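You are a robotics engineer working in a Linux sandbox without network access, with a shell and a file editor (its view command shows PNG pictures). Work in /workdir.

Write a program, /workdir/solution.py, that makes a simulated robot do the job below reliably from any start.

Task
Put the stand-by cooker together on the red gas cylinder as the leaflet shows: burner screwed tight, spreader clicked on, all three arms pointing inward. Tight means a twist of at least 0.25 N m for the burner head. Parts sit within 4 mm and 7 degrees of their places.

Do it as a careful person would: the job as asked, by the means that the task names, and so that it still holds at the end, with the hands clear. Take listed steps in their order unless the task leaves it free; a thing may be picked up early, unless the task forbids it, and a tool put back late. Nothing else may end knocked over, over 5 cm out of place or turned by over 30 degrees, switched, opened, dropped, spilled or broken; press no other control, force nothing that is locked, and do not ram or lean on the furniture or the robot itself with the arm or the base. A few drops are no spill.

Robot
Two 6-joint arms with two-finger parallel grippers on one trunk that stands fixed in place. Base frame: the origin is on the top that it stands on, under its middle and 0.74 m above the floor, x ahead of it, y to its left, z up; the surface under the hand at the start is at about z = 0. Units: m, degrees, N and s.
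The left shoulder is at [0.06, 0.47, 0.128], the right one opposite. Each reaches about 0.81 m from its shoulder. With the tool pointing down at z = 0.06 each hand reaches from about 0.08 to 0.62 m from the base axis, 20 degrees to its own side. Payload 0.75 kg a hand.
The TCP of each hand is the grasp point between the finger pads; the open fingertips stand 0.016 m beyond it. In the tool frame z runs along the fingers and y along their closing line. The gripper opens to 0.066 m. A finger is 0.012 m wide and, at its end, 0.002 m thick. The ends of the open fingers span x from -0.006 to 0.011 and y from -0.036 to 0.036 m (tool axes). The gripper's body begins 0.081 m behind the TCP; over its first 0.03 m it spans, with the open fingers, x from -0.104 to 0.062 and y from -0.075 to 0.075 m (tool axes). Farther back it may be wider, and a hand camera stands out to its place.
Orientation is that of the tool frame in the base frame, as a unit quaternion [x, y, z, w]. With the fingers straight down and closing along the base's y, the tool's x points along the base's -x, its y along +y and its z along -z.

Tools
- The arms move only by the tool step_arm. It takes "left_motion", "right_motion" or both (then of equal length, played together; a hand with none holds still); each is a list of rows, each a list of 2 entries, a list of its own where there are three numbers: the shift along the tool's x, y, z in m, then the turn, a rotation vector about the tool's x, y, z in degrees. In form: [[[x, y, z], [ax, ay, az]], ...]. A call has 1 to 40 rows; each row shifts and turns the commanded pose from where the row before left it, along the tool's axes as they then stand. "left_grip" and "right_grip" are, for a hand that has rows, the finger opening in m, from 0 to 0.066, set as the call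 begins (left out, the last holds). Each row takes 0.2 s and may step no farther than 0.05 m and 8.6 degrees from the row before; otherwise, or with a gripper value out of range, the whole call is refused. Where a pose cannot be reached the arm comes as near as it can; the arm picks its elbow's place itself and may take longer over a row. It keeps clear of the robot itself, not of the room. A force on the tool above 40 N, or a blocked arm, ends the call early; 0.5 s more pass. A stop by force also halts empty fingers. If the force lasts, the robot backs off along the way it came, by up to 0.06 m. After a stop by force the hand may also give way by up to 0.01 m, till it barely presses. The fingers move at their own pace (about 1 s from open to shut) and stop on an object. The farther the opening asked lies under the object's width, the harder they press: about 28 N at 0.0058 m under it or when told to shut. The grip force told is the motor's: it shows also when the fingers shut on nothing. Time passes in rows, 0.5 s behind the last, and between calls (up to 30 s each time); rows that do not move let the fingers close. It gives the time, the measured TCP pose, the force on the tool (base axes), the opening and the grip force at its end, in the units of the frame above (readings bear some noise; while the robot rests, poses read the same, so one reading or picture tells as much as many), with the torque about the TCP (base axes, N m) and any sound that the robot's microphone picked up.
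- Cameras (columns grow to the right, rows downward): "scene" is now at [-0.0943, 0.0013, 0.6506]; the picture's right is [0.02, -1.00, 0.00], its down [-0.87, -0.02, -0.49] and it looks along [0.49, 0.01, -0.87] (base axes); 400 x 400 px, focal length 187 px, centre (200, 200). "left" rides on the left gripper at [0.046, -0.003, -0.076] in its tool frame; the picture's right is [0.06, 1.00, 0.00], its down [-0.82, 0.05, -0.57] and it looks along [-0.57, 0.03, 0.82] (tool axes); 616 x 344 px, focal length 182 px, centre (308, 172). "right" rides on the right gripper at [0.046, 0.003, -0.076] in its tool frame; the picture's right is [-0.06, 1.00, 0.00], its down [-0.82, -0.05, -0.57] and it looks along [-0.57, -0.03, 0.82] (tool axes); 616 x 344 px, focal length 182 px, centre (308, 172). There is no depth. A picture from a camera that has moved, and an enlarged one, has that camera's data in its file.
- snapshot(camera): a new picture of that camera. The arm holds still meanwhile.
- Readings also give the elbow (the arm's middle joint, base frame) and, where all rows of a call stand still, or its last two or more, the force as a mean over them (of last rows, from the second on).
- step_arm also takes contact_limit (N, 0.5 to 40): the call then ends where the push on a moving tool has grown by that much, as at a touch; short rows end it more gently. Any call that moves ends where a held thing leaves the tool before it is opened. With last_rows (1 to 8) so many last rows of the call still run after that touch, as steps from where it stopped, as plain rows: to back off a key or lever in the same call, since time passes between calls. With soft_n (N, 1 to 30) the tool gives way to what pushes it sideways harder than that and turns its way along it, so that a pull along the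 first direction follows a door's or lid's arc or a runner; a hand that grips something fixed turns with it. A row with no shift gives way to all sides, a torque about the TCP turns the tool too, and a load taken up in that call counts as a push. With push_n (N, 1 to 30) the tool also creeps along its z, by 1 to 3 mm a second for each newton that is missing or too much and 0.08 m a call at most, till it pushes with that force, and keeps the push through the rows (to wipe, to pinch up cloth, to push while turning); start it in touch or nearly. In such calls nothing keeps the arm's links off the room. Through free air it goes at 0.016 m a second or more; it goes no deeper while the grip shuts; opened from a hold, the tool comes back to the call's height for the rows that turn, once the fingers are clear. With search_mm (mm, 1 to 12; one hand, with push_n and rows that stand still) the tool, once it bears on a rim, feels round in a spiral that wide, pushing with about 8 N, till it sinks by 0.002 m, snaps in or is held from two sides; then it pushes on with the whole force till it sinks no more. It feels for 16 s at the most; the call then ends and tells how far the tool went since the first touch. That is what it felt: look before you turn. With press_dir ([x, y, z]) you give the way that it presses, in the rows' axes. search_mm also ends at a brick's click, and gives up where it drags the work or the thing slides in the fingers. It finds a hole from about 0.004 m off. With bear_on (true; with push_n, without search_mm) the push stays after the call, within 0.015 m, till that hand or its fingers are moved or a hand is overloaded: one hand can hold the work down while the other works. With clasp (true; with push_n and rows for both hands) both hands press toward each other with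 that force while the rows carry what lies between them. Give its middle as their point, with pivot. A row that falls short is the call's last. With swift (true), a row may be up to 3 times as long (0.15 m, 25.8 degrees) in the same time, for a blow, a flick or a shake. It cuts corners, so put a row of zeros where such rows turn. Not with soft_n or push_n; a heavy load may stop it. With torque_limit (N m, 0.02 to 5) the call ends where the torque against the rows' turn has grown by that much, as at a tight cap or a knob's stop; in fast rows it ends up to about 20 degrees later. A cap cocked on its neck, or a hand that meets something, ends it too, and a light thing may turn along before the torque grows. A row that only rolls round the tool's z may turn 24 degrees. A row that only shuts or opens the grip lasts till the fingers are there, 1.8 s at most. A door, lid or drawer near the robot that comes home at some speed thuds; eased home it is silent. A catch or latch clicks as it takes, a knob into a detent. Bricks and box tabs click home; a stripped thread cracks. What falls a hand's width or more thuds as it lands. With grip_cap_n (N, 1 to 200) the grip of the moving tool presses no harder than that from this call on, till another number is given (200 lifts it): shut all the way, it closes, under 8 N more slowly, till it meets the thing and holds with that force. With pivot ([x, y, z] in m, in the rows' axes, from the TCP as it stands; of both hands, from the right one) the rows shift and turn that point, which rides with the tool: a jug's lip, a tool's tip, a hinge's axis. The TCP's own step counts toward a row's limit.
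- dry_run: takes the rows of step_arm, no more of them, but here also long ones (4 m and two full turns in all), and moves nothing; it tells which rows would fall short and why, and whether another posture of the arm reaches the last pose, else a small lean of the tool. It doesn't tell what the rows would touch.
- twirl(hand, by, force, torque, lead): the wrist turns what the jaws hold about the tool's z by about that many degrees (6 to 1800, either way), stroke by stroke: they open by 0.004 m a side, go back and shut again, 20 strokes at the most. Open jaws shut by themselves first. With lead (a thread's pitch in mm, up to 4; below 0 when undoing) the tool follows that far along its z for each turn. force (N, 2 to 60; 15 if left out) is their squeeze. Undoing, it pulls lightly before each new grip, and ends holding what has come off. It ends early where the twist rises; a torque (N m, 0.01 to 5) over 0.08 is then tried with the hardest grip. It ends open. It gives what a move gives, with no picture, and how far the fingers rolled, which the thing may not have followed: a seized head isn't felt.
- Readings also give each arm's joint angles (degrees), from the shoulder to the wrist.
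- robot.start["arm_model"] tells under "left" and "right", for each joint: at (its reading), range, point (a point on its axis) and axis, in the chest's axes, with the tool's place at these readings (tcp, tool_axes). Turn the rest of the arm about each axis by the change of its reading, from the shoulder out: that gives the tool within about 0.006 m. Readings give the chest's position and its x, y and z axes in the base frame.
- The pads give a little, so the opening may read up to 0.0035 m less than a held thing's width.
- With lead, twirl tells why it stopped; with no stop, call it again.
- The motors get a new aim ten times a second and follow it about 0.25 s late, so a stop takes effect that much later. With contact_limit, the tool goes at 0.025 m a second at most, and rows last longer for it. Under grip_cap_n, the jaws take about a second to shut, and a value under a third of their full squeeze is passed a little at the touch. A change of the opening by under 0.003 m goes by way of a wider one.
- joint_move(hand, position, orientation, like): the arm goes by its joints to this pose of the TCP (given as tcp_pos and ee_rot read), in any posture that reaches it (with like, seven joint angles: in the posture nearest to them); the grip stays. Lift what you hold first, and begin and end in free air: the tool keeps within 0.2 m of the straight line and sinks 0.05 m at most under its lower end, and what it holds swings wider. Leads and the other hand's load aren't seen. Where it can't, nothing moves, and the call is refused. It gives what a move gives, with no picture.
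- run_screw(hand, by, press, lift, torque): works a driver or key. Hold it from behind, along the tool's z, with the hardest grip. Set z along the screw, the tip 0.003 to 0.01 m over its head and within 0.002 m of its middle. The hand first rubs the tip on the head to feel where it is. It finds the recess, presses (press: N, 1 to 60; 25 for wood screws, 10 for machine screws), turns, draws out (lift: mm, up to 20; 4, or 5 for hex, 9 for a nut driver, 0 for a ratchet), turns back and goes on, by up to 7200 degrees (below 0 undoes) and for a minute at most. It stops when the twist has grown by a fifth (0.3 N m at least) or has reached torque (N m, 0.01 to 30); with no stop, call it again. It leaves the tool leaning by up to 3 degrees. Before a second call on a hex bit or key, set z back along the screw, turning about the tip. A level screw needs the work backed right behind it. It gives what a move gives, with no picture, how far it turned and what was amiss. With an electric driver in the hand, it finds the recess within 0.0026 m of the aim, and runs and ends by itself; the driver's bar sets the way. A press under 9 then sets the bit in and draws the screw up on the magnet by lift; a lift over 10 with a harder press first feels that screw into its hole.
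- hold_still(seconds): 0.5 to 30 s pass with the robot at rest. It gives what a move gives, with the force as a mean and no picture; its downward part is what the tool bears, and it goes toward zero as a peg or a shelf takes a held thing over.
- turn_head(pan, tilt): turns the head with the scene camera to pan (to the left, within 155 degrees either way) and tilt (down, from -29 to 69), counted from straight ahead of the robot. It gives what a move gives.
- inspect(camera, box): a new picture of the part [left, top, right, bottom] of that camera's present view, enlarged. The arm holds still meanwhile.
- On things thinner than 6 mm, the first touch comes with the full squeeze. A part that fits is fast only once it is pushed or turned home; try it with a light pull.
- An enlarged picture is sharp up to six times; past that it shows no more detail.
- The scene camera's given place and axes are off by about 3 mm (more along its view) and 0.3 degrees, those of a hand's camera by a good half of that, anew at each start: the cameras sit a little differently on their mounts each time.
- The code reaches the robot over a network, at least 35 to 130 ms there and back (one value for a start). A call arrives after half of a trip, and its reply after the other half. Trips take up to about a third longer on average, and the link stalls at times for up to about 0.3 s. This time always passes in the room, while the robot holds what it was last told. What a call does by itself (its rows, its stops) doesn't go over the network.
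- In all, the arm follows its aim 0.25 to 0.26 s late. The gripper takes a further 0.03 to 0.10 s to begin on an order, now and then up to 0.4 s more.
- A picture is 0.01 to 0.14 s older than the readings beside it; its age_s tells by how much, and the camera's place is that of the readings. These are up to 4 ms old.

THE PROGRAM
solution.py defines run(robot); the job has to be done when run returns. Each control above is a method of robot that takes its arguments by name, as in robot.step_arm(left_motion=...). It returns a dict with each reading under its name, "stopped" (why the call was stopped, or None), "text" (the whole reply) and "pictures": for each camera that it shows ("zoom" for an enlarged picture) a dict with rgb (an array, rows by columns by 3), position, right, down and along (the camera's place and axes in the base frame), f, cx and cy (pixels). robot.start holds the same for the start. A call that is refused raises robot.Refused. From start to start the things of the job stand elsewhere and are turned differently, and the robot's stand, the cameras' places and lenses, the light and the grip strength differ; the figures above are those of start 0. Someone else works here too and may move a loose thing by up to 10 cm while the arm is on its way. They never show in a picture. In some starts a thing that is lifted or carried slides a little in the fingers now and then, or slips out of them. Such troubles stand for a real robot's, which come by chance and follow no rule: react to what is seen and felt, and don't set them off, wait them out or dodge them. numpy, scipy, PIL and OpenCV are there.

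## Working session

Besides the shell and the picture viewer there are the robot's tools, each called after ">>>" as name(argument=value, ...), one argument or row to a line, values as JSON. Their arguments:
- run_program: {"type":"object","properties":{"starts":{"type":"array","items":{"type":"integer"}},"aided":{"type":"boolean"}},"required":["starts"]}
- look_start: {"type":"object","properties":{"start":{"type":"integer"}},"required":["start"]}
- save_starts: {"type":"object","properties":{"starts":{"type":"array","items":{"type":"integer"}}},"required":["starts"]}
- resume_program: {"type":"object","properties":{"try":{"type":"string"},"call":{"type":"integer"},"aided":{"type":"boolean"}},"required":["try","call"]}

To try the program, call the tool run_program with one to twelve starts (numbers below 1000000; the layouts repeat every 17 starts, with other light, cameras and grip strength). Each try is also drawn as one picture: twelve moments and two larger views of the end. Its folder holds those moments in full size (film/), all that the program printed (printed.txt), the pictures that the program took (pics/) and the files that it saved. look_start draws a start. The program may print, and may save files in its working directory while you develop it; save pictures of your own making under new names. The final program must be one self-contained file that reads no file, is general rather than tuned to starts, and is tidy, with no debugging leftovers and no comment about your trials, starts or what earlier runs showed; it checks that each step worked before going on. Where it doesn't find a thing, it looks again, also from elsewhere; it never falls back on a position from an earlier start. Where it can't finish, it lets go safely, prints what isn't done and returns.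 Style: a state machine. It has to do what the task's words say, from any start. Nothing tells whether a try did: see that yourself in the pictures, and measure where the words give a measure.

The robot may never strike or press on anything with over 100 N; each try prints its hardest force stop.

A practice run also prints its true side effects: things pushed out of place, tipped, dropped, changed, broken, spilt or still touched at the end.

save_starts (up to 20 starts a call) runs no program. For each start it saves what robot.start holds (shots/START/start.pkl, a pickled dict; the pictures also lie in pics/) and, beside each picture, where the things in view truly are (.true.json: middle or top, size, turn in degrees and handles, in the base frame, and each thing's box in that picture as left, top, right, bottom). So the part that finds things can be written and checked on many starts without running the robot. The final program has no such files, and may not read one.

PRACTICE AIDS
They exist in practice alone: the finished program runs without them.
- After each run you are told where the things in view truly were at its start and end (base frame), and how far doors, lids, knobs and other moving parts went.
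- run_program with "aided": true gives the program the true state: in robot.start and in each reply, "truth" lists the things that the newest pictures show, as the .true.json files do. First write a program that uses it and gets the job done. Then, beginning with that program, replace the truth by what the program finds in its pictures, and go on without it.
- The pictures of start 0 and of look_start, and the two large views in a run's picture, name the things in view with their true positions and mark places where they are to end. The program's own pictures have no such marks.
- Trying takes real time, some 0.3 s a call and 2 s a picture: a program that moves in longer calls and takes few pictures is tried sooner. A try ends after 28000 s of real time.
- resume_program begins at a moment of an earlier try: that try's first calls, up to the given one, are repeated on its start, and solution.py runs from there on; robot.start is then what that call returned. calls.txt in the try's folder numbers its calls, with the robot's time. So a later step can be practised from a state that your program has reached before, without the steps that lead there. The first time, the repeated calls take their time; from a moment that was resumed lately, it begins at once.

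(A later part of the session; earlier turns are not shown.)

View /tmp/g.png

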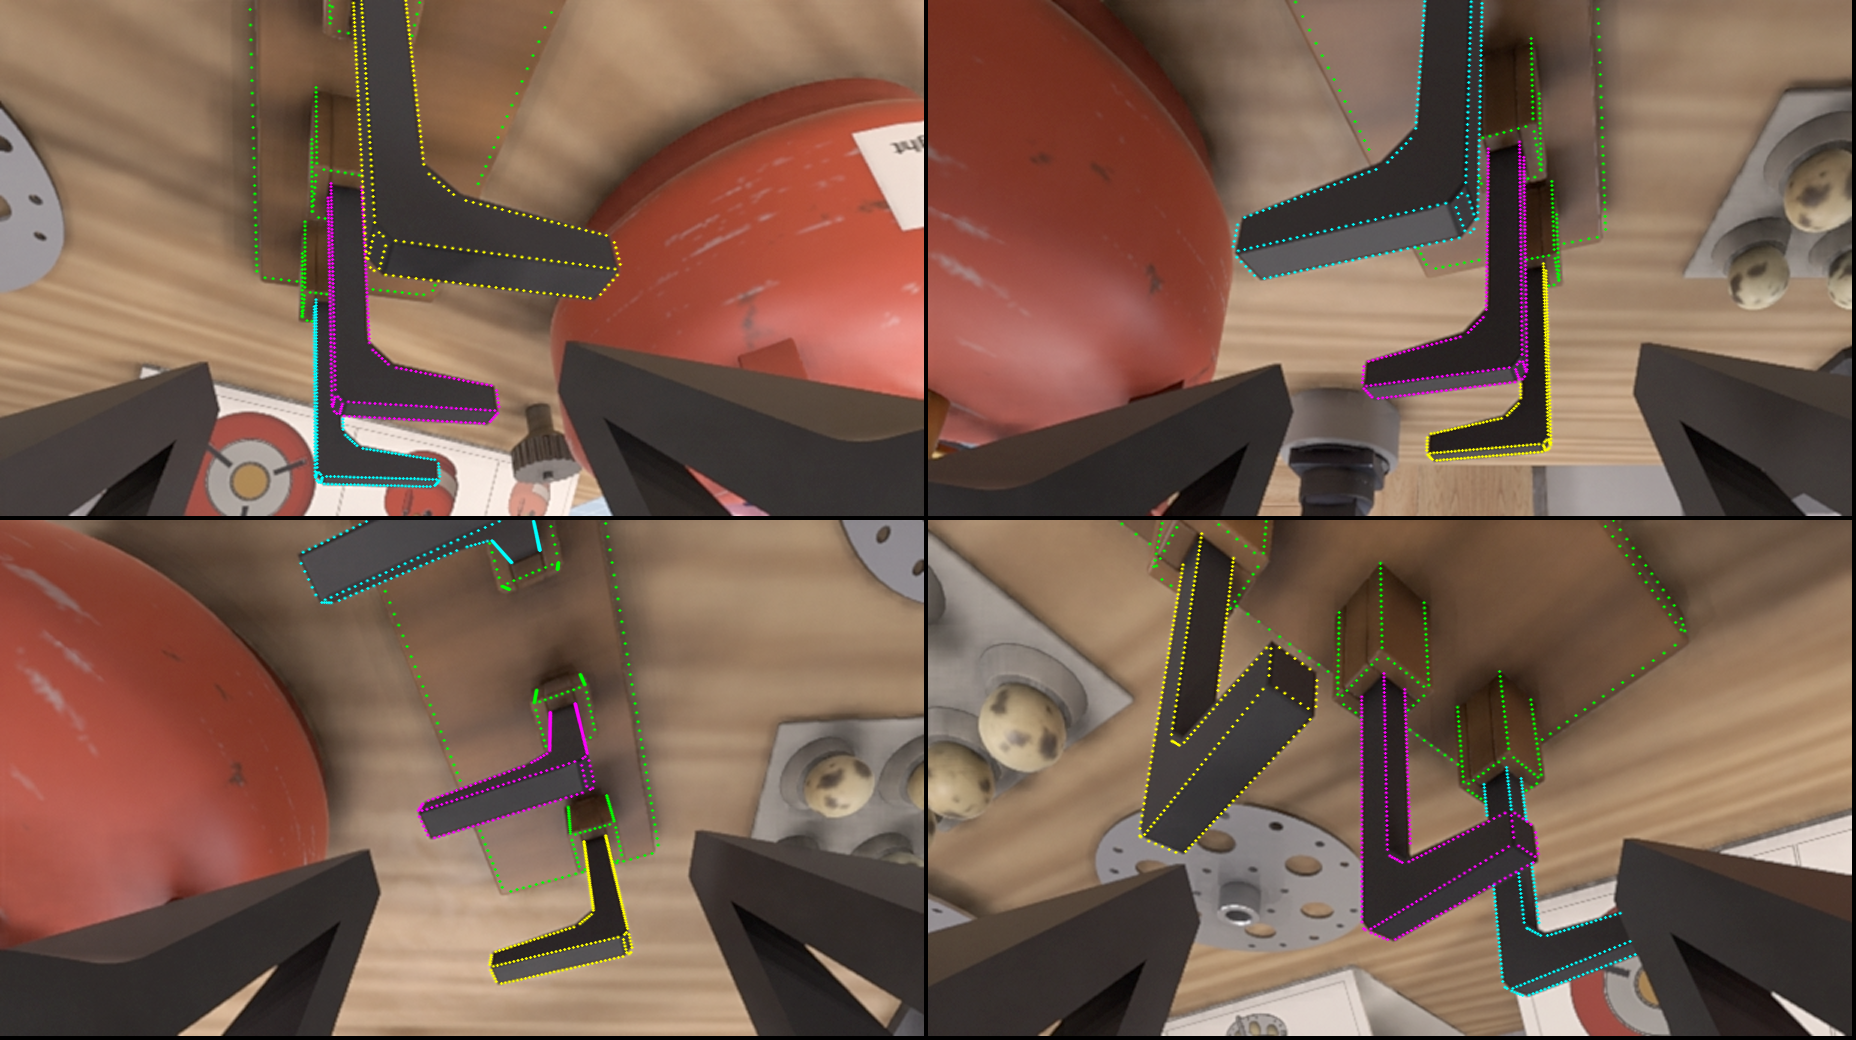

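```bash
cd /workdir; ls dev runs; wc -l dev/*.py; cat dev/p1_geom.py dev/p2_shape.py
```

```text
dev:
all.py
base.py
build.sh
e1.py
e2.py
e3.py
e4.py
e5.py
h0.py
mont.py
p1_geom.py
p2_shape.py
p3_parts.py
p4_fit.py
p5_kin.py
p6_hand.py
p7_plan.py
t_reach.py
t_tune.py
util.py
x0.py
x1.py
x2.py
x3.py
x4.py

runs:
002_start1
003_start0
004_start1
004_start12
004_start2
004_start3
004_start5
005_start0
006_start0
006_start14
006_start7
007_start0
008_start0
009_start15
010_start15
011_start15
012_start15
013_start15
013_start32
014_start15
015_start15
016_start7
   30 dev/all.py
   58 dev/base.py
   22 dev/e1.py
   13 dev/e2.py
   31 dev/e3.py
   64 dev/e4.py
   45 dev/e5.py
   30 dev/h0.py
   14 dev/mont.py
   94 dev/p1_geom.py
  153 dev/p2_shape.py
   85 dev/p3_parts.py
  221 dev/p4_fit.py
   60 dev/p5_kin.py
  169 dev/p6_hand.py
   71 dev/p7_plan.py
   27 dev/t_reach.py
   50 dev/t_tune.py
   55 dev/util.py
   81 dev/x0.py
  112 dev/x1.py
   37 dev/x2.py
   26 dev/x3.py
   34 dev/x4.py
 1582 total
"""Puts the stand-by gas cooker together: wind shield, burner head, flame spreader, three arms.

The program is a state machine (see Job).  Parts and hands are located by fitting the outlines of
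their shapes to the edges in the pictures of the three cameras.  Lengths are in metres.
"""
import itertools

import cv2
import numpy as np
from scipy.optimize import least_squares
from scipy.spatial import ConvexHull
from scipy.spatial.transform import Rotation

MM = 0.001
DEG = np.pi / 180
UP = np.array([0.0, 0.0, 1.0])


# ---------------------------------------------------------------------------- poses

def pose(p=(0, 0, 0), rotvec=(0, 0, 0)):
    T = np.eye(4)
    T[:3, :3] = cv2.Rodrigues(np.array(rotvec, float))[0]
    T[:3, 3] = p
    return T


def shift(x=0.0, y=0.0, z=0.0):
    return pose((x, y, z))


def turn(axis, degrees):
    return pose(rotvec=np.eye(3)['xyz'.index(axis)] * degrees * DEG)


def inv(T):
    U = np.eye(4)
    U[:3, :3] = T[:3, :3].T
    U[:3, 3] = -T[:3, :3].T @ T[:3, 3]
    return U


def apply(T, points):
    return np.asarray(points) @ T[:3, :3].T + T[:3, 3]


def rotvec(T):
    return Rotation.from_matrix(T[:3, :3]).as_rotvec()


def unit(v):
    return v / (np.linalg.norm(v, axis=-1, keepdims=True) + 1e-12)


def dot(a, b):
    return (a * b).sum(-1)


def angle(a, b):
    return np.arccos(np.clip(dot(unit(a), unit(b)), -1, 1)) / DEG


def heading(v):
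    return np.arctan2(v[1], v[0]) / DEG


def wrap(degrees, period=360):
    return (degrees + period / 2) % period - period / 2


def aligning(a, b):
    """The least rotation that takes direction a to direction b."""
    axis = np.cross(a, b)
    if np.linalg.norm(axis) < 1e-9:
        axis = np.cross(a, [0.6, 0.8, 0.1])
    return pose(rotvec=unit(axis) * angle(a, b) * DEG)


def about(point, T):
    """The rotation T, made about a point."""
    return pose(point) @ T @ pose(-np.asarray(point))


def gap(A, B):
    """Distance and angle (degrees) between two poses."""
    return np.linalg.norm(A[:3, 3] - B[:3, 3]), np.linalg.norm(rotvec(inv(A) @ B)) / DEG


def between(A, B, share):
    T = A @ pose(rotvec=rotvec(inv(A) @ B) * share)
    T[:3, 3] = A[:3, 3] + share * (B[:3, 3] - A[:3, 3])
    return T


# ---------------------------------------------------------------------------- shapes

# The way in which the colour changes on stepping from the background onto a part.
ANY, RED, DARK, BRASS, GREY = (0, 0, 0), (0.8, -0.5, -0.3), (-0.6, -0.6, -0.6), (0.3, 0.4, -0.85), (-0.85, -0.1, 0.5)


class Shape:
    """A solid, kept as triangles (what it hides), sharp edges and turned faces (its outline) and blocks."""

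    def __init__(self):
        self.triangles = np.zeros((0, 3, 3))
        self.edges = np.zeros((0, 17))  # point, tangent, two face normals, tone, convex, weight
        self.turned = []
        self.blocks = []

    def block(self, z0, z1, a=0.0, b=0.0, r=0.0, T=np.eye(4)):
        """Adds room (mm) to keep out of: a box of half sides a and b, grown by r round its z."""
        self.blocks.append((T @ shift(z=(z0 + z1) / 2 * MM), np.array([a, b, (z1 - z0) / 2]) * MM, r * MM))
        return self

    @property
    def corners(self):
        return self.triangles.reshape(-1, 3)

    def _add_edges(self, T, points, tangents, n1, n2, tone, convex, weight):
        R, rows = T[:3, :3].T, np.ones((len(points), 1))
        self.edges = np.vstack([self.edges, np.hstack([
            apply(T, points), rows * tangents @ R, rows * n1 @ R, rows * n2 @ R,
            rows * tone, rows * convex, rows * weight])])

    def _add_line(self, T, a, b, n1, n2, tone, convex, weight, step):
        count = max(1, round(np.linalg.norm(b - a) / (step * MM)))
        s = (np.arange(count)[:, None] + 1) / (count + 1)
        self._add_edges(T, a + s * (b - a), unit(b - a), n1, n2, tone, convex, weight)

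    def _add_quads(self, T, a, b, c, d):
        quads = apply(T, np.stack([a, b, c, d], -2).reshape(-1, 4, 3))
        self.triangles = np.vstack([self.triangles, quads[:, [0, 1, 2]], quads[:, [0, 2, 3]]])

    def lathe(self, profile, tone, T=np.eye(4), step=1.5, weight=1.0, sides=24):
        """Adds a turned solid.  The profile (radius, height in mm) has the solid on its left."""
        profile = np.array(profile, float) * MM
        along = unit(np.diff(profile, axis=0))
        normals = along[:, ::-1] * [1, -1]

        def swept(rz, phi):
            return np.stack([rz[0] * np.cos(phi), rz[0] * np.sin(phi), rz[1] + 0 * phi], -1)

        rings = np.array([swept(p, np.linspace(0, 2 * np.pi, sides + 1)) for p in profile])
        self._add_quads(T, rings[:-1, :-1], rings[:-1, 1:], rings[1:, 1:], rings[1:, :-1])
        first, last = normals.copy(), normals.copy()
        for i in range(1, len(profile) - 1):
            if angle(normals[i - 1], normals[i]) < 25:
                last[i - 1] = first[i] = unit(normals[i - 1] + normals[i])
                continue
            phi = np.linspace(0, 2 * np.pi, max(20, int(2 * np.pi * profile[i, 0] / (step * MM))), endpoint=False)
            self._add_edges(T, swept(profile[i], phi), swept((1, 0), phi + np.pi / 2), swept(normals[i - 1], phi),
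                            swept(normals[i], phi), tone, along[i] @ normals[i - 1] < 0, weight)
        samples = []
        for i in range(len(along)):
            count = max(1, round(np.linalg.norm(profile[i + 1] - profile[i]) / (0.05 * step * MM)))
            s = (np.arange(count)[:, None] + 0.5) / count
            samples.append(np.hstack([profile[i] * (1 - s) + profile[i + 1] * s, first[i] * (1 - s) + last[i] * s]))
        self.turned.append((T, np.vstack(samples), tone, weight, step * MM))
        return self

    def prism(self, polygon, z0, z1, tone, T=np.eye(4), step=1.5, weight=1.0, caps=(0, 1), lid=None):
        """Adds a polygon (mm; solid on its left, seen whole from its first corner) drawn out along z.

        caps tells which ends have edges; a lid (a second polygon) makes the far end a ring."""
        low, high = (np.c_[polygon, np.full(len(polygon), z)] * MM for z in (z0, z1))
        low2, high2 = np.roll(low, -1, 0), np.roll(high, -1, 0)
        self._add_quads(T, low, low2, high2, high)
        if lid is None:
            for ring, ring2 in ((low, low2), (high, high2)):
                self._add_quads(T, ring, ring2, 0 * ring + ring[0], 0 * ring + ring[0])
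        elif len(lid):
            inner = np.c_[lid, np.full(len(lid), z1)] * MM
            self._add_quads(T, high, high2, np.roll(inner, -1, 0), inner)
        along = unit(low2 - low)
        normals = np.cross(along, UP)

        for i in range(len(polygon)):
            if angle(normals[i - 1], normals[i]) > 25:
                self._add_line(T, low[i], high[i], normals[i - 1], normals[i], tone, along[i] @ normals[i - 1] < 0, weight, step)
            if 0 in caps:
                self._add_line(T, low[i], low2[i], normals[i], -UP, tone, True, weight, step)
            if 1 in caps:
                self._add_line(T, high[i], high2[i], normals[i], UP, tone, True, weight, step)
        return self

    def hull(self, corners, tone, step=1.5, weight=1.0):
        """Adds the convex solid round some corners (mm)."""
        hull = ConvexHull(np.array(corners, float) * MM)
        self.triangles = np.vstack([self.triangles, hull.points[hull.simplices]])
        for i, neighbours in enumerate(hull.neighbors):
            for k, j in enumerate(neighbours):
                n1, n2 = hull.equations[[i, j], :3]
                if i < j and angle(n1, n2) > 25 and weight:
                    a, b = hull.points[np.delete(hull.simplices[i], k)]
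                    self._add_line(np.eye(4), a, b, n1, n2, tone, True, weight, step)
        return self

    def outline(self, eye):
        """The edges that face an eye: points, normals of their sight planes, tones and weights."""
        points, tangents, n1, n2, tones = (self.edges[:, k:k + 3] for k in range(0, 15, 3))
        convex, sight = self.edges[:, 15] > 0, unit(eye - points)
        front1, front2 = dot(n1, sight) > 0, dot(n2, sight) > 0
        planes = unit(np.cross(tangents, sight))
        planes *= np.where(dot(planes, n1 + n2) < 0, -1, 1)[:, None]
        rim = front1 != front2
        rows = [np.hstack([points, planes, tones * rim[:, None], self.edges[:, 16:] * np.where(rim, 1, 0.6)[:, None]])
                [np.where(convex, front1 | front2, front1 & front2)]]
        for T, samples, tone, weight, step in self.turned:
            x, y, z = apply(inv(T), eye)
            r, h, nr, nz = samples.T
            cos = (nr * r + nz * (h - z)) / (np.maximum(nr, 1e-9) * np.hypot(x, y) + 1e-12)
            r, h, nr, nz, cos = np.vstack([samples.T, cos])[:, (np.abs(cos) < 1) & (nr > 0.01)]
            half = np.arccos(cos)
            strides = np.sqrt(np.diff(r) ** 2 + np.diff(h) ** 2 + (np.diff(half) * r[1:]) ** 2)
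            spaced = np.nonzero(np.diff(np.round(np.cumsum(np.minimum(strides / step, 1)))))[0]
            r, h, nr, nz, half = (values[spaced] for values in (r, h, nr, nz, half))
            for side in (-1, 1):
                phi = np.arctan2(y, x) + side * half
                c, s, ones = np.cos(phi), np.sin(phi), np.ones((len(phi), 1))
                rows.append(np.hstack([apply(T, np.c_[r * c, r * s, h]), unit(np.c_[nr * c, nr * s, nz]) @ T[:3, :3].T,
                                       ones * tone, ones * weight]))
        rows = np.vstack(rows)
        return rows[rows[:, 9] > 0]


def rectangle(a, b):
    return [(-a, -b), (a, -b), (a, b), (-a, b)]


def hidden(points, triangles, margin=2 * MM):
    """Which points lie behind a triangle; both are in the frame of a camera."""
    triangles = triangles[triangles[:, :, 2].min(1) > 0.005]
    flat = (triangles[:, :, :2] / triangles[:, :, 2:]).astype(np.float32)
    spots = (points[:, :2] / points[:, 2:]).astype(np.float32)
    low, high = flat.min(1), flat.max(1)
    i, j = np.nonzero((spots[:, :1] >= low[:, 0]) & (spots[:, :1] <= high[:, 0])
                      & (spots[:, 1:] >= low[:, 1]) & (spots[:, 1:] <= high[:, 1]))
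    arms = flat[j] - spots[i, None]
    areas = arms[:, [1, 2, 0], 0] * arms[:, [2, 0, 1], 1] - arms[:, [1, 2, 0], 1] * arms[:, [2, 0, 1], 0]
    total = areas.sum(1, keepdims=True)
    shares = areas / np.where(np.abs(total) < 1e-12, np.nan, total)
    covers = (shares > -1e-4).all(1) & (dot(shares, 1 / triangles[j, :, 2]) * (points[i, 2] - margin) > 1)
    result = np.zeros(len(points), bool)
    result[i[covers]] = True
    return result
```

```bash
cd /workdir; cat dev/p3_parts.py dev/p4_fit.py
```

```text
D = dict(zs=158, rs=75, so_a=8, so_b=7, si_a=5.5, si_b=4.5, zv=158, rv=12, stud=4.4, rod=3.6, knob0=44, knob1=58, knobr=12.4, knobz=140.7,
         bs=100, bz=0,
         sh_r=56, sh_h=33, sh_t=2, sh_z1=20, sh_rf=28, sh_tf=2, sh_hole=6,
         hd_r=25.9, hd_top=57, hd_k0=37, hd_c0=24, hd_s=9, hd_pin=4, hd_h=63,
         sp_r=21.8, sp_r2=20.5, sp_h=12, sp_lip=3,
         ar_a=5, ar_b=4, ar_h=115, ar_l=42, ar_t=8, ar_t2=12, ar_g=6, ar_g2=18, ar_c=1, ar_c2=2,
         ho_a=45, ho_b=85, ho_x=14, ho_t=12, ho_sa=10, ho_sb=9, ho_h=52, ho_d=55)


def make_cylinder(D=D):
    body = np.array([(56, 14.4), (68, 17.8), (77.5, 22.1), (85.8, 25.9), (89.6, 33.1), (91, 42), (90.7, 85), (88.9, 96.4), (84.4, 104.5),
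                     (77.5, 111.4), (68.2, 117.5), (55.9, 121.6), (41.4, 124.9), (24, 126.8), (0, 127.5)]) * [D['bs'] / 100, 1] + [0, D['bz']]
    s = Shape().lathe(body, RED, step=2.5, weight=0.5, sides=32)
    s.block(0, 102, r=90).block(0, 115, r=78).block(0, 126, r=56).block(0, 178, r=12)
    s.lathe([(D['rv'], 126), (D['rv'], D['zv']), (0, D['zv'])], ANY, sides=12)
    s.lathe([(D['stud'] + 0.4, D['zv']), (D['stud'], 178), (0, 178)], ANY, sides=8)
    T = shift(z=D['knobz'] * MM) @ turn('y', -90)
    s.lathe([(D['rod'], 12), (D['rod'], D['knob0'])], ANY, T, sides=6).block(12, 60, r=14, T=T)
    s.lathe([(0, D['knob0']), (D['knobr'], D['knob0']), (D['knobr'], D['knob1']), (0, D['knob1'])], DARK, T, sides=10, weight=0.5)
    for k in range(3):
        T = turn('z', 120 * k) @ shift(D['rs'] * MM)
        s.prism(rectangle(D['so_a'], D['so_b']), 116, D['zs'], RED, T, caps=(1,), lid=rectangle(D['si_a'], D['si_b']))
        s.prism(rectangle(D['si_a'], D['si_b'])[::-1], D['zs'] - 1, D['zs'], ANY, T, caps=(1,), lid=(), weight=1.5)
        s.block(100, 158, 8, 7, T=T)
    return s


def make_shield(D=D):
    r, h, t = D['sh_r'], D['sh_h'], D['sh_t']
    s = Shape().block(0, 12, r=42).block(10, 33, r=56)
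    return s.lathe([(D['sh_hole'], 0), (D['sh_rf'] + 0.5, 0), (r, D['sh_z1'] - 1), (r, h), (r - t, h), (r - t, D['sh_z1']), (D['sh_rf'], D['sh_tf']), (D['sh_hole'], D['sh_tf']), (D['sh_hole'], 0)], GREY, step=2.5, sides=32)


def make_head(D=D):
    s = Shape().block(0, 63, r=9).block(30, 57, r=26)
    return s.lathe([(0, 0), (D['hd_s'], 0), (D['hd_s'], D['hd_c0']), (D['hd_r'], D['hd_k0']), (D['hd_r'], D['hd_top']), (D['hd_pin'], D['hd_top']), (D['hd_pin'], D['hd_h']), (0, D['hd_h'])], GREY)


def make_spreader(D=D):
    s = Shape().block(0, 12, r=22).lathe([(0, 0), (D['sp_r2'], 0), (D['sp_r2'], D['sp_h'] - D['sp_lip'])], BRASS, weight=0.5)
    return s.lathe([(0, D['sp_h'] - D['sp_lip']), (D['sp_r'], D['sp_h'] - D['sp_lip']), (D['sp_r'], D['sp_h']), (0, D['sp_h'])], BRASS)


def make_arm(D=D):
    a, h, c, c2 = D['ar_a'], D['ar_h'], D['ar_c'], D['ar_c2']
    poly = [(a, h - D['ar_g2']), (a + D['ar_g'], h - D['ar_t2']), (D['ar_l'], h - D['ar_t']), (D['ar_l'], h), (-a + c2, h), (-a, h - c2), (-a, 0), (a, 0)]
    s = Shape().block(0, 115, 5, 4).block(103, 115, 23.5, 4, T=shift(18.5 * MM))
    return s.prism(poly, -D['ar_b'], D['ar_b'], DARK, turn('x', 90))


def make_holder(D=D):
    T = shift(D['ho_x'] * MM)
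    s = Shape().prism(rectangle(D['ho_a'], D['ho_b']), 0, D['ho_t'], ANY, T, step=4, weight=0.5).block(0, 12, 45, 85, T=T)
    for k in (-1, 0, 1):
        T = shift(y=k * D['ho_d'] * MM)
        s.prism(rectangle(D['ho_sa'], D['ho_sb']), D['ho_t'], D['ho_h'], ANY, T, step=2.5, weight=0.5, caps=(1,), lid=rectangle(5.5, 4.5)).block(0, 52, 11, 10, T=T)
    return s


def make_leaflet():
    """The leaflet's printed face, leaning back from its foot; the wall of leaflets goes on to both sides."""
    T = turn('y', 20)
    return Shape().prism(rectangle(0.5, 210), 0, 282, ANY, T, step=8).block(0, 290, 100, 700, T=T @ shift(0.1))


def make_fingers(width):
    s = Shape()
    tip = [(-2.2, 0.3, 1.3, 16.5), (7.9, 0.3, 1.3, 16.5), (19.4, 2.8, 21.4, -37), (-18.4, 3.9, 21.4, -37)]
    root = [(20, 4, 26, -36), (-19, 4, 23, -37), (27, 5, 29, -42), (27, 5, 29, -52), (-26, 5, 29, -52), (20, 6, 27, -72), (-20, 6, 27, -72)]
    for side, (corners, weight) in itertools.product((-1, 1), ((tip, 1), (root, 0))):
        s.hull([(x, side * (y + width / 2 / MM), z) for x, *ys, z in corners for y in ys], DARK, 1.0, weight)
    s.edges = s.edges[s.edges[:, 2] > -30 * MM]
    return s


def hand_balls(width):
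    """Balls (x, y, z, radius) in the tool's frame that take in the fingers, the gripper and its cameras."""
    levels = [(16, -3, 8, 2), (3, -7, 11, 6), (-10, -10, 14, 11), (-23, -14, 17, 16), (-37, -19, 20, 23), (-50, -26, 27, 29), (-68, -20, 20, 27)]
    fingers = [(x, side * (width / 2 / MM + y), z, 0) for z, x0, x1, thick in levels
               for x in (x0, (x0 + x1) / 2, x1) for y in (thick / 6, thick) for side in (-1, 1)]
    rail = [(0, y, -92, 21) for y in range(-60, 61, 20)]
    cameras = [(50, 0, -84, 14), (30, 0, -88, 10), (-80, -12, -120, 25), (-80, 12, -120, 25), (-45, 0, -130, 22)]
    return np.array(fingers + rail + cameras + [(0, 0, z, 36) for z in (-120, -145, -170, -200)]) * MM


# ---------------------------------------------------------------------------- fitting shapes to pictures

class Body:
    """Something with an uncertain pose T in the frame of its parent; doubt is in mm and degrees."""

    def __init__(self, shape, T, doubt=None, parent=None):
        self.shape, self.parent = shape, parent
        self.expect(T, doubt)

    def expect(self, T, doubt=None):
        self.T, self.prior = T.copy(), T.copy()
        self.doubt = None
        if doubt is not None:
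            shifts, turns = (np.maximum(np.ones(3) * d, 1e-3) for d in doubt)
            self.doubt = np.r_[shifts * MM, turns * DEG]
        return self

    @property
    def world(self):
        return self.T if self.parent is None else self.parent.world @ self.T

    @property
    def chain(self):
        return [self] + ([] if self.parent is None else self.parent.chain)

    @property
    def surprise(self):
        """The pose's departure from the expected one, in standard deviations."""
        D = inv(self.prior) @ self.T
        return np.r_[D[:3, 3], rotvec(D)] / self.doubt


def camera_pose(picture):
    T = pose(picture['position'])
    T[:3, :3] = Rotation.from_matrix(np.stack([picture[k] for k in ('right', 'down', 'along')], 1)).as_matrix()
    return T


def sample(image, pixels):
    """The image's values at pixel positions of any shape."""
    flat = (pixels.reshape(-1, 2) - 0.5).astype(np.float32)
    padded = np.vstack([flat, np.zeros((-len(flat) % 256, 2), np.float32)]).reshape(-1, 256, 2)
    values = cv2.remap(image, padded, None, cv2.INTER_LINEAR, borderMode=cv2.BORDER_CONSTANT)
    return values.reshape(len(padded) * 256, -1)[:len(flat)].reshape(pixels.shape[:-1] + (-1,))


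class View:
    """A picture, and the body that carried its camera."""

    def __init__(self, picture, carrier, mount):
        self.rgb, self.f = picture['rgb'], picture['f']
        self.centre = np.array([picture['cx'], picture['cy']])
        self.size = np.array(self.rgb.shape[1::-1])
        self.carrier, self.mount = carrier, mount
        self._slopes = {}

    @property
    def camera(self):
        return self.carrier.world @ self.mount

    def pixels(self, local):
        return self.centre + self.f * local[..., :2] / np.maximum(local[..., 2:], 1e-3)

    def project(self, points):
        return self.pixels(apply(inv(self.camera), points))

    def holds(self, pixels, border=3):
        return ((pixels > border) & (pixels < self.size - border)).all(-1)

    def on_plane(self, pixels, height):
        """Where the sight lines through pixels meet a level plane."""
        C = self.camera
        rays = np.concatenate([(pixels - self.centre) / self.f, np.ones_like(pixels[..., :1])], -1) @ C[:3, :3].T
        return C[:3, 3] + rays * (height - C[2, 3]) / np.minimum(rays[..., 2:], -1e-3)

    def contrast(self, pixels, normals, tones, blur=1.0):
        """How clear an edge with these normals is at these pixels: (0 to 1, steepness)."""
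        if blur not in self._slopes:
            smooth = cv2.GaussianBlur(self.rgb.astype(np.float32), (0, 0), blur)
            self._slopes[blur] = (cv2.Sobel(smooth, -1, 1, 0, scale=blur / 8), cv2.Sobel(smooth, -1, 0, 1, scale=blur / 8),
                                  cv2.GaussianBlur(smooth.mean(2), (0, 0), 2 * blur))
        gx, gy, light = (sample(image, pixels) for image in self._slopes[blur])
        nx, ny = normals[..., :1].astype(np.float32), normals[..., 1:].astype(np.float32)
        across = gx * nx + gy * ny
        steep = np.sqrt(dot(across, across))
        along = gx * ny - gy * nx
        clear = np.maximum(steep - 1.5 * np.sqrt(dot(along, along)) - 0.4, 0) / (light[..., 0] + 30)
        agrees = np.clip(1 - 2 * dot(across, tones.astype(np.float32)) / (steep + 1e-6), 0.3, 1)
        return agrees * clear / (clear + 0.03), steep

    def outline(self, body, others=()):
        """The rows of a body's outline that this camera sees, with other bodies in the way."""
        to_camera = inv(self.camera)
        rows = body.shape.outline(apply(inv(body.world), self.camera[:3, 3]))
        local = apply(to_camera @ body.world, rows[:, :3])
        seen = (local[:, 2] > 0.01) & self.holds(self.pixels(local), -40)
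        for other in {body, *others}:
            if other.shape is not None and seen.any():
                seen[seen] = ~hidden(local[seen], apply(to_camera @ other.world, other.shape.triangles))
        return rows[seen]

    def marks(self, T, rows):
        """Pixels, pixel normals and depths of outline rows when their body is at T."""
        T = inv(self.camera) @ T
        local = apply(T, rows[:, :3])
        return self.pixels(local), unit((rows[:, 3:6] @ T[:3, :3].T)[:, :2]), local[:, 2]

    def edges_near(self, pixels, normals, tones, reach):
        """Up to four edges across each mark: their offsets along its normal and their clearness."""
        stride = max(1.0, reach / 12)
        offsets = np.arange(-np.ceil(reach / stride) - 1, np.ceil(reach / stride) + 2) * stride
        clear, steep = self.contrast(pixels[:, None] + offsets[:, None] * normals[:, None], normals[:, None],
                                     tones[:, None], 1.0 if stride < 1.6 else 2.0)
        before, here, after = steep[:, :-2], steep[:, 1:-1], steep[:, 2:]
        clear = clear[:, 1:-1] * (here > before) * (here >= after) * self.holds(pixels)[:, None]
        peaks = offsets[1:-1] + stride * np.clip((after - before) / (2 * (2 * here - before - after) + 1e-6), -1, 1)
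        best = np.argsort(-clear * np.exp(-(peaks / reach) ** 2), axis=1)[:, :4]
        return np.take_along_axis(peaks, best, 1), np.take_along_axis(clear, best, 1)

    def match(self, body, others=(), slack=0.5 * MM):
        """The share of a body's visible outline that lies on edges, and how many marks are visible."""
        rows = self.outline(body, others)
        pixels, normals, depth = self.marks(body.world, rows)
        weights = rows[:, 9] * self.holds(pixels)
        if weights.sum() < 5:
            return 0.0, 0
        width = np.hypot(0.9, slack * self.f / depth)[:, None]
        offsets, clear = self.edges_near(pixels, normals, rows[:, 6:9], max(3.0, 2 * width.max()))
        return (np.minimum(2 * clear, 1) * np.exp(-0.5 * (offsets / width) ** 2)).max(1) @ weights / weights.sum(), weights.sum()


def fit(sightings, others=(), spreads=(4, 2, 1, 0.5), trust=1.0):
    """Moves the uncertain bodies and camera carriers till outlines lie on edges.

    sightings are (view, body) pairs; spreads tell, round by round, how far off (mm) an edge may be."""
    free = list(dict.fromkeys(b for view, body in sightings for b in body.chain + view.carrier.chain if b.doubt is not None))
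    others = [*others, *(body for _, body in sightings)]
    for spread in spreads:
        found = []
        for view, body in sightings:
            rows = view.outline(body, others)
            if len(rows) < 5:
                continue
            pixels, normals, depth = view.marks(body.world, rows)
            scale = MM * view.f / depth
            width = np.hypot(0.8, spread * scale)
            offsets, clear = view.edges_near(pixels, normals, rows[:, 6:9], max(3.0, 2.5 * np.median(width)))
            found.append((view, body, rows, normals, dot(pixels, normals)[:, None] + offsets, clear, width, np.hypot(1.0, 0.3 * scale)))
        for _ in range(4):
            doubts = np.concatenate([b.doubt for b in free])
            H, g = np.diag(doubts ** -2.0), -np.concatenate([b.surprise for b in free]) / doubts
            for view, body, rows, normals, targets, clear, width, noise in found:
                C, points = view.camera, apply(body.world, rows[:, :3])
                local = apply(inv(C), points)
                misses = targets - dot(view.pixels(local), normals)[:, None]
                votes = clear * np.exp(-0.5 * (misses / width[:, None]) ** 2)
                votes /= votes.sum(1, keepdims=True) + 0.2
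                slope = np.c_[normals, -dot(normals, local[:, :2]) / local[:, 2]] * view.f / local[:, 2:] @ C[:3, :3].T
                J = np.zeros((len(rows), len(g)))
                for k, b in enumerate(free):
                    sign = (b in body.chain) - (b in view.carrier.chain)
                    if sign:
                        W = b.world
                        J[:, 6 * k:6 * k + 6] = sign * np.c_[slope @ W[:3, :3], np.cross(points - W[:3, 3], slope) @ W[:3, :3]]
                weights = trust * rows[:, 9] / (noise * np.maximum(noise, width))
                H += J.T @ (J * (weights * votes.sum(1))[:, None])
                g += J.T @ (weights * dot(votes, misses))
            step = np.linalg.solve(H, g).reshape(-1, 6)
            for b, d in zip(free, step):
                b.T = b.T @ pose(d[:3], d[3:])


def scan(view, rows, poses, blur, marks=160):
    """How well outline rows lie on edges at each of many poses of their body."""
    rows = rows[::1 + len(rows) // marks]
    scores = []
    for T in np.array_split(inv(view.camera) @ poses, 1 + len(poses) // 2000):
        R = np.swapaxes(T[:, :3, :3], 1, 2)
        pixels = view.pixels(rows[:, :3] @ R + T[:, None, :3, 3])
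        scores.append(view.contrast(pixels, unit(rows[:, 3:6] @ R[..., :2]), rows[:, 6:9], blur)[0] @ rows[:, 9])
    return np.concatenate(scores) / rows[:, 9].sum()


def leaders(scores, places, apart, count):
    """Indices of the best scores whose places lie apart."""
    chosen = []
    for i in np.argsort(-scores)[:400]:
        if all(np.linalg.norm(places[i] - places[j]) > apart for j in chosen):
            chosen.append(i)
            if len(chosen) == count:
                break
    return chosen


def grid(*ranges):
    """All combinations of values within +-reach at a step, for (reach, step) pairs."""
    return np.array(list(itertools.product(*(np.arange(-round(reach / step), round(reach / step) + 1) * step for reach, step in ranges))))


def orient(view, body, others=(), reach=8.0):
    """Finds how a hand's camera is truly turned, to within reach degrees, from a body that it sees."""
    hand, C, rows = view.carrier, view.camera, view.outline(body, others)
    if len(rows) < 20:
        return 0.0
    step = max(3 / view.f / DEG, reach / 10)
    swings = grid((reach, step), (reach, step), (0.6 * reach, 2 * step))
    P = np.tile(np.eye(4), (len(swings), 1, 1))
    P[:, :3, :3] = Rotation.from_rotvec(swings * DEG).as_matrix()
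    P = C @ aligning(UP, apply(inv(C) @ body.world, rows[:, :3].mean(0))) @ P
    P = P @ inv(P[len(P) // 2])
    scores = scan(view, rows, P @ body.world, 2.0)
    start, doubt, body.doubt, results = hand.T, body.doubt, None, []
    for i in leaders(scores, swings * [1, 1, 0.5], 2 * step, 4):
        hand.T = inv(P[i]) @ start
        fit([(view, body)], others, (5, 3, 2, 1.5, 1, 0.5))
        results.append((view.match(body, others)[0], hand.T))
    body.doubt = doubt
    score, hand.T = max(results, key=lambda result: result[0])
    return score
```

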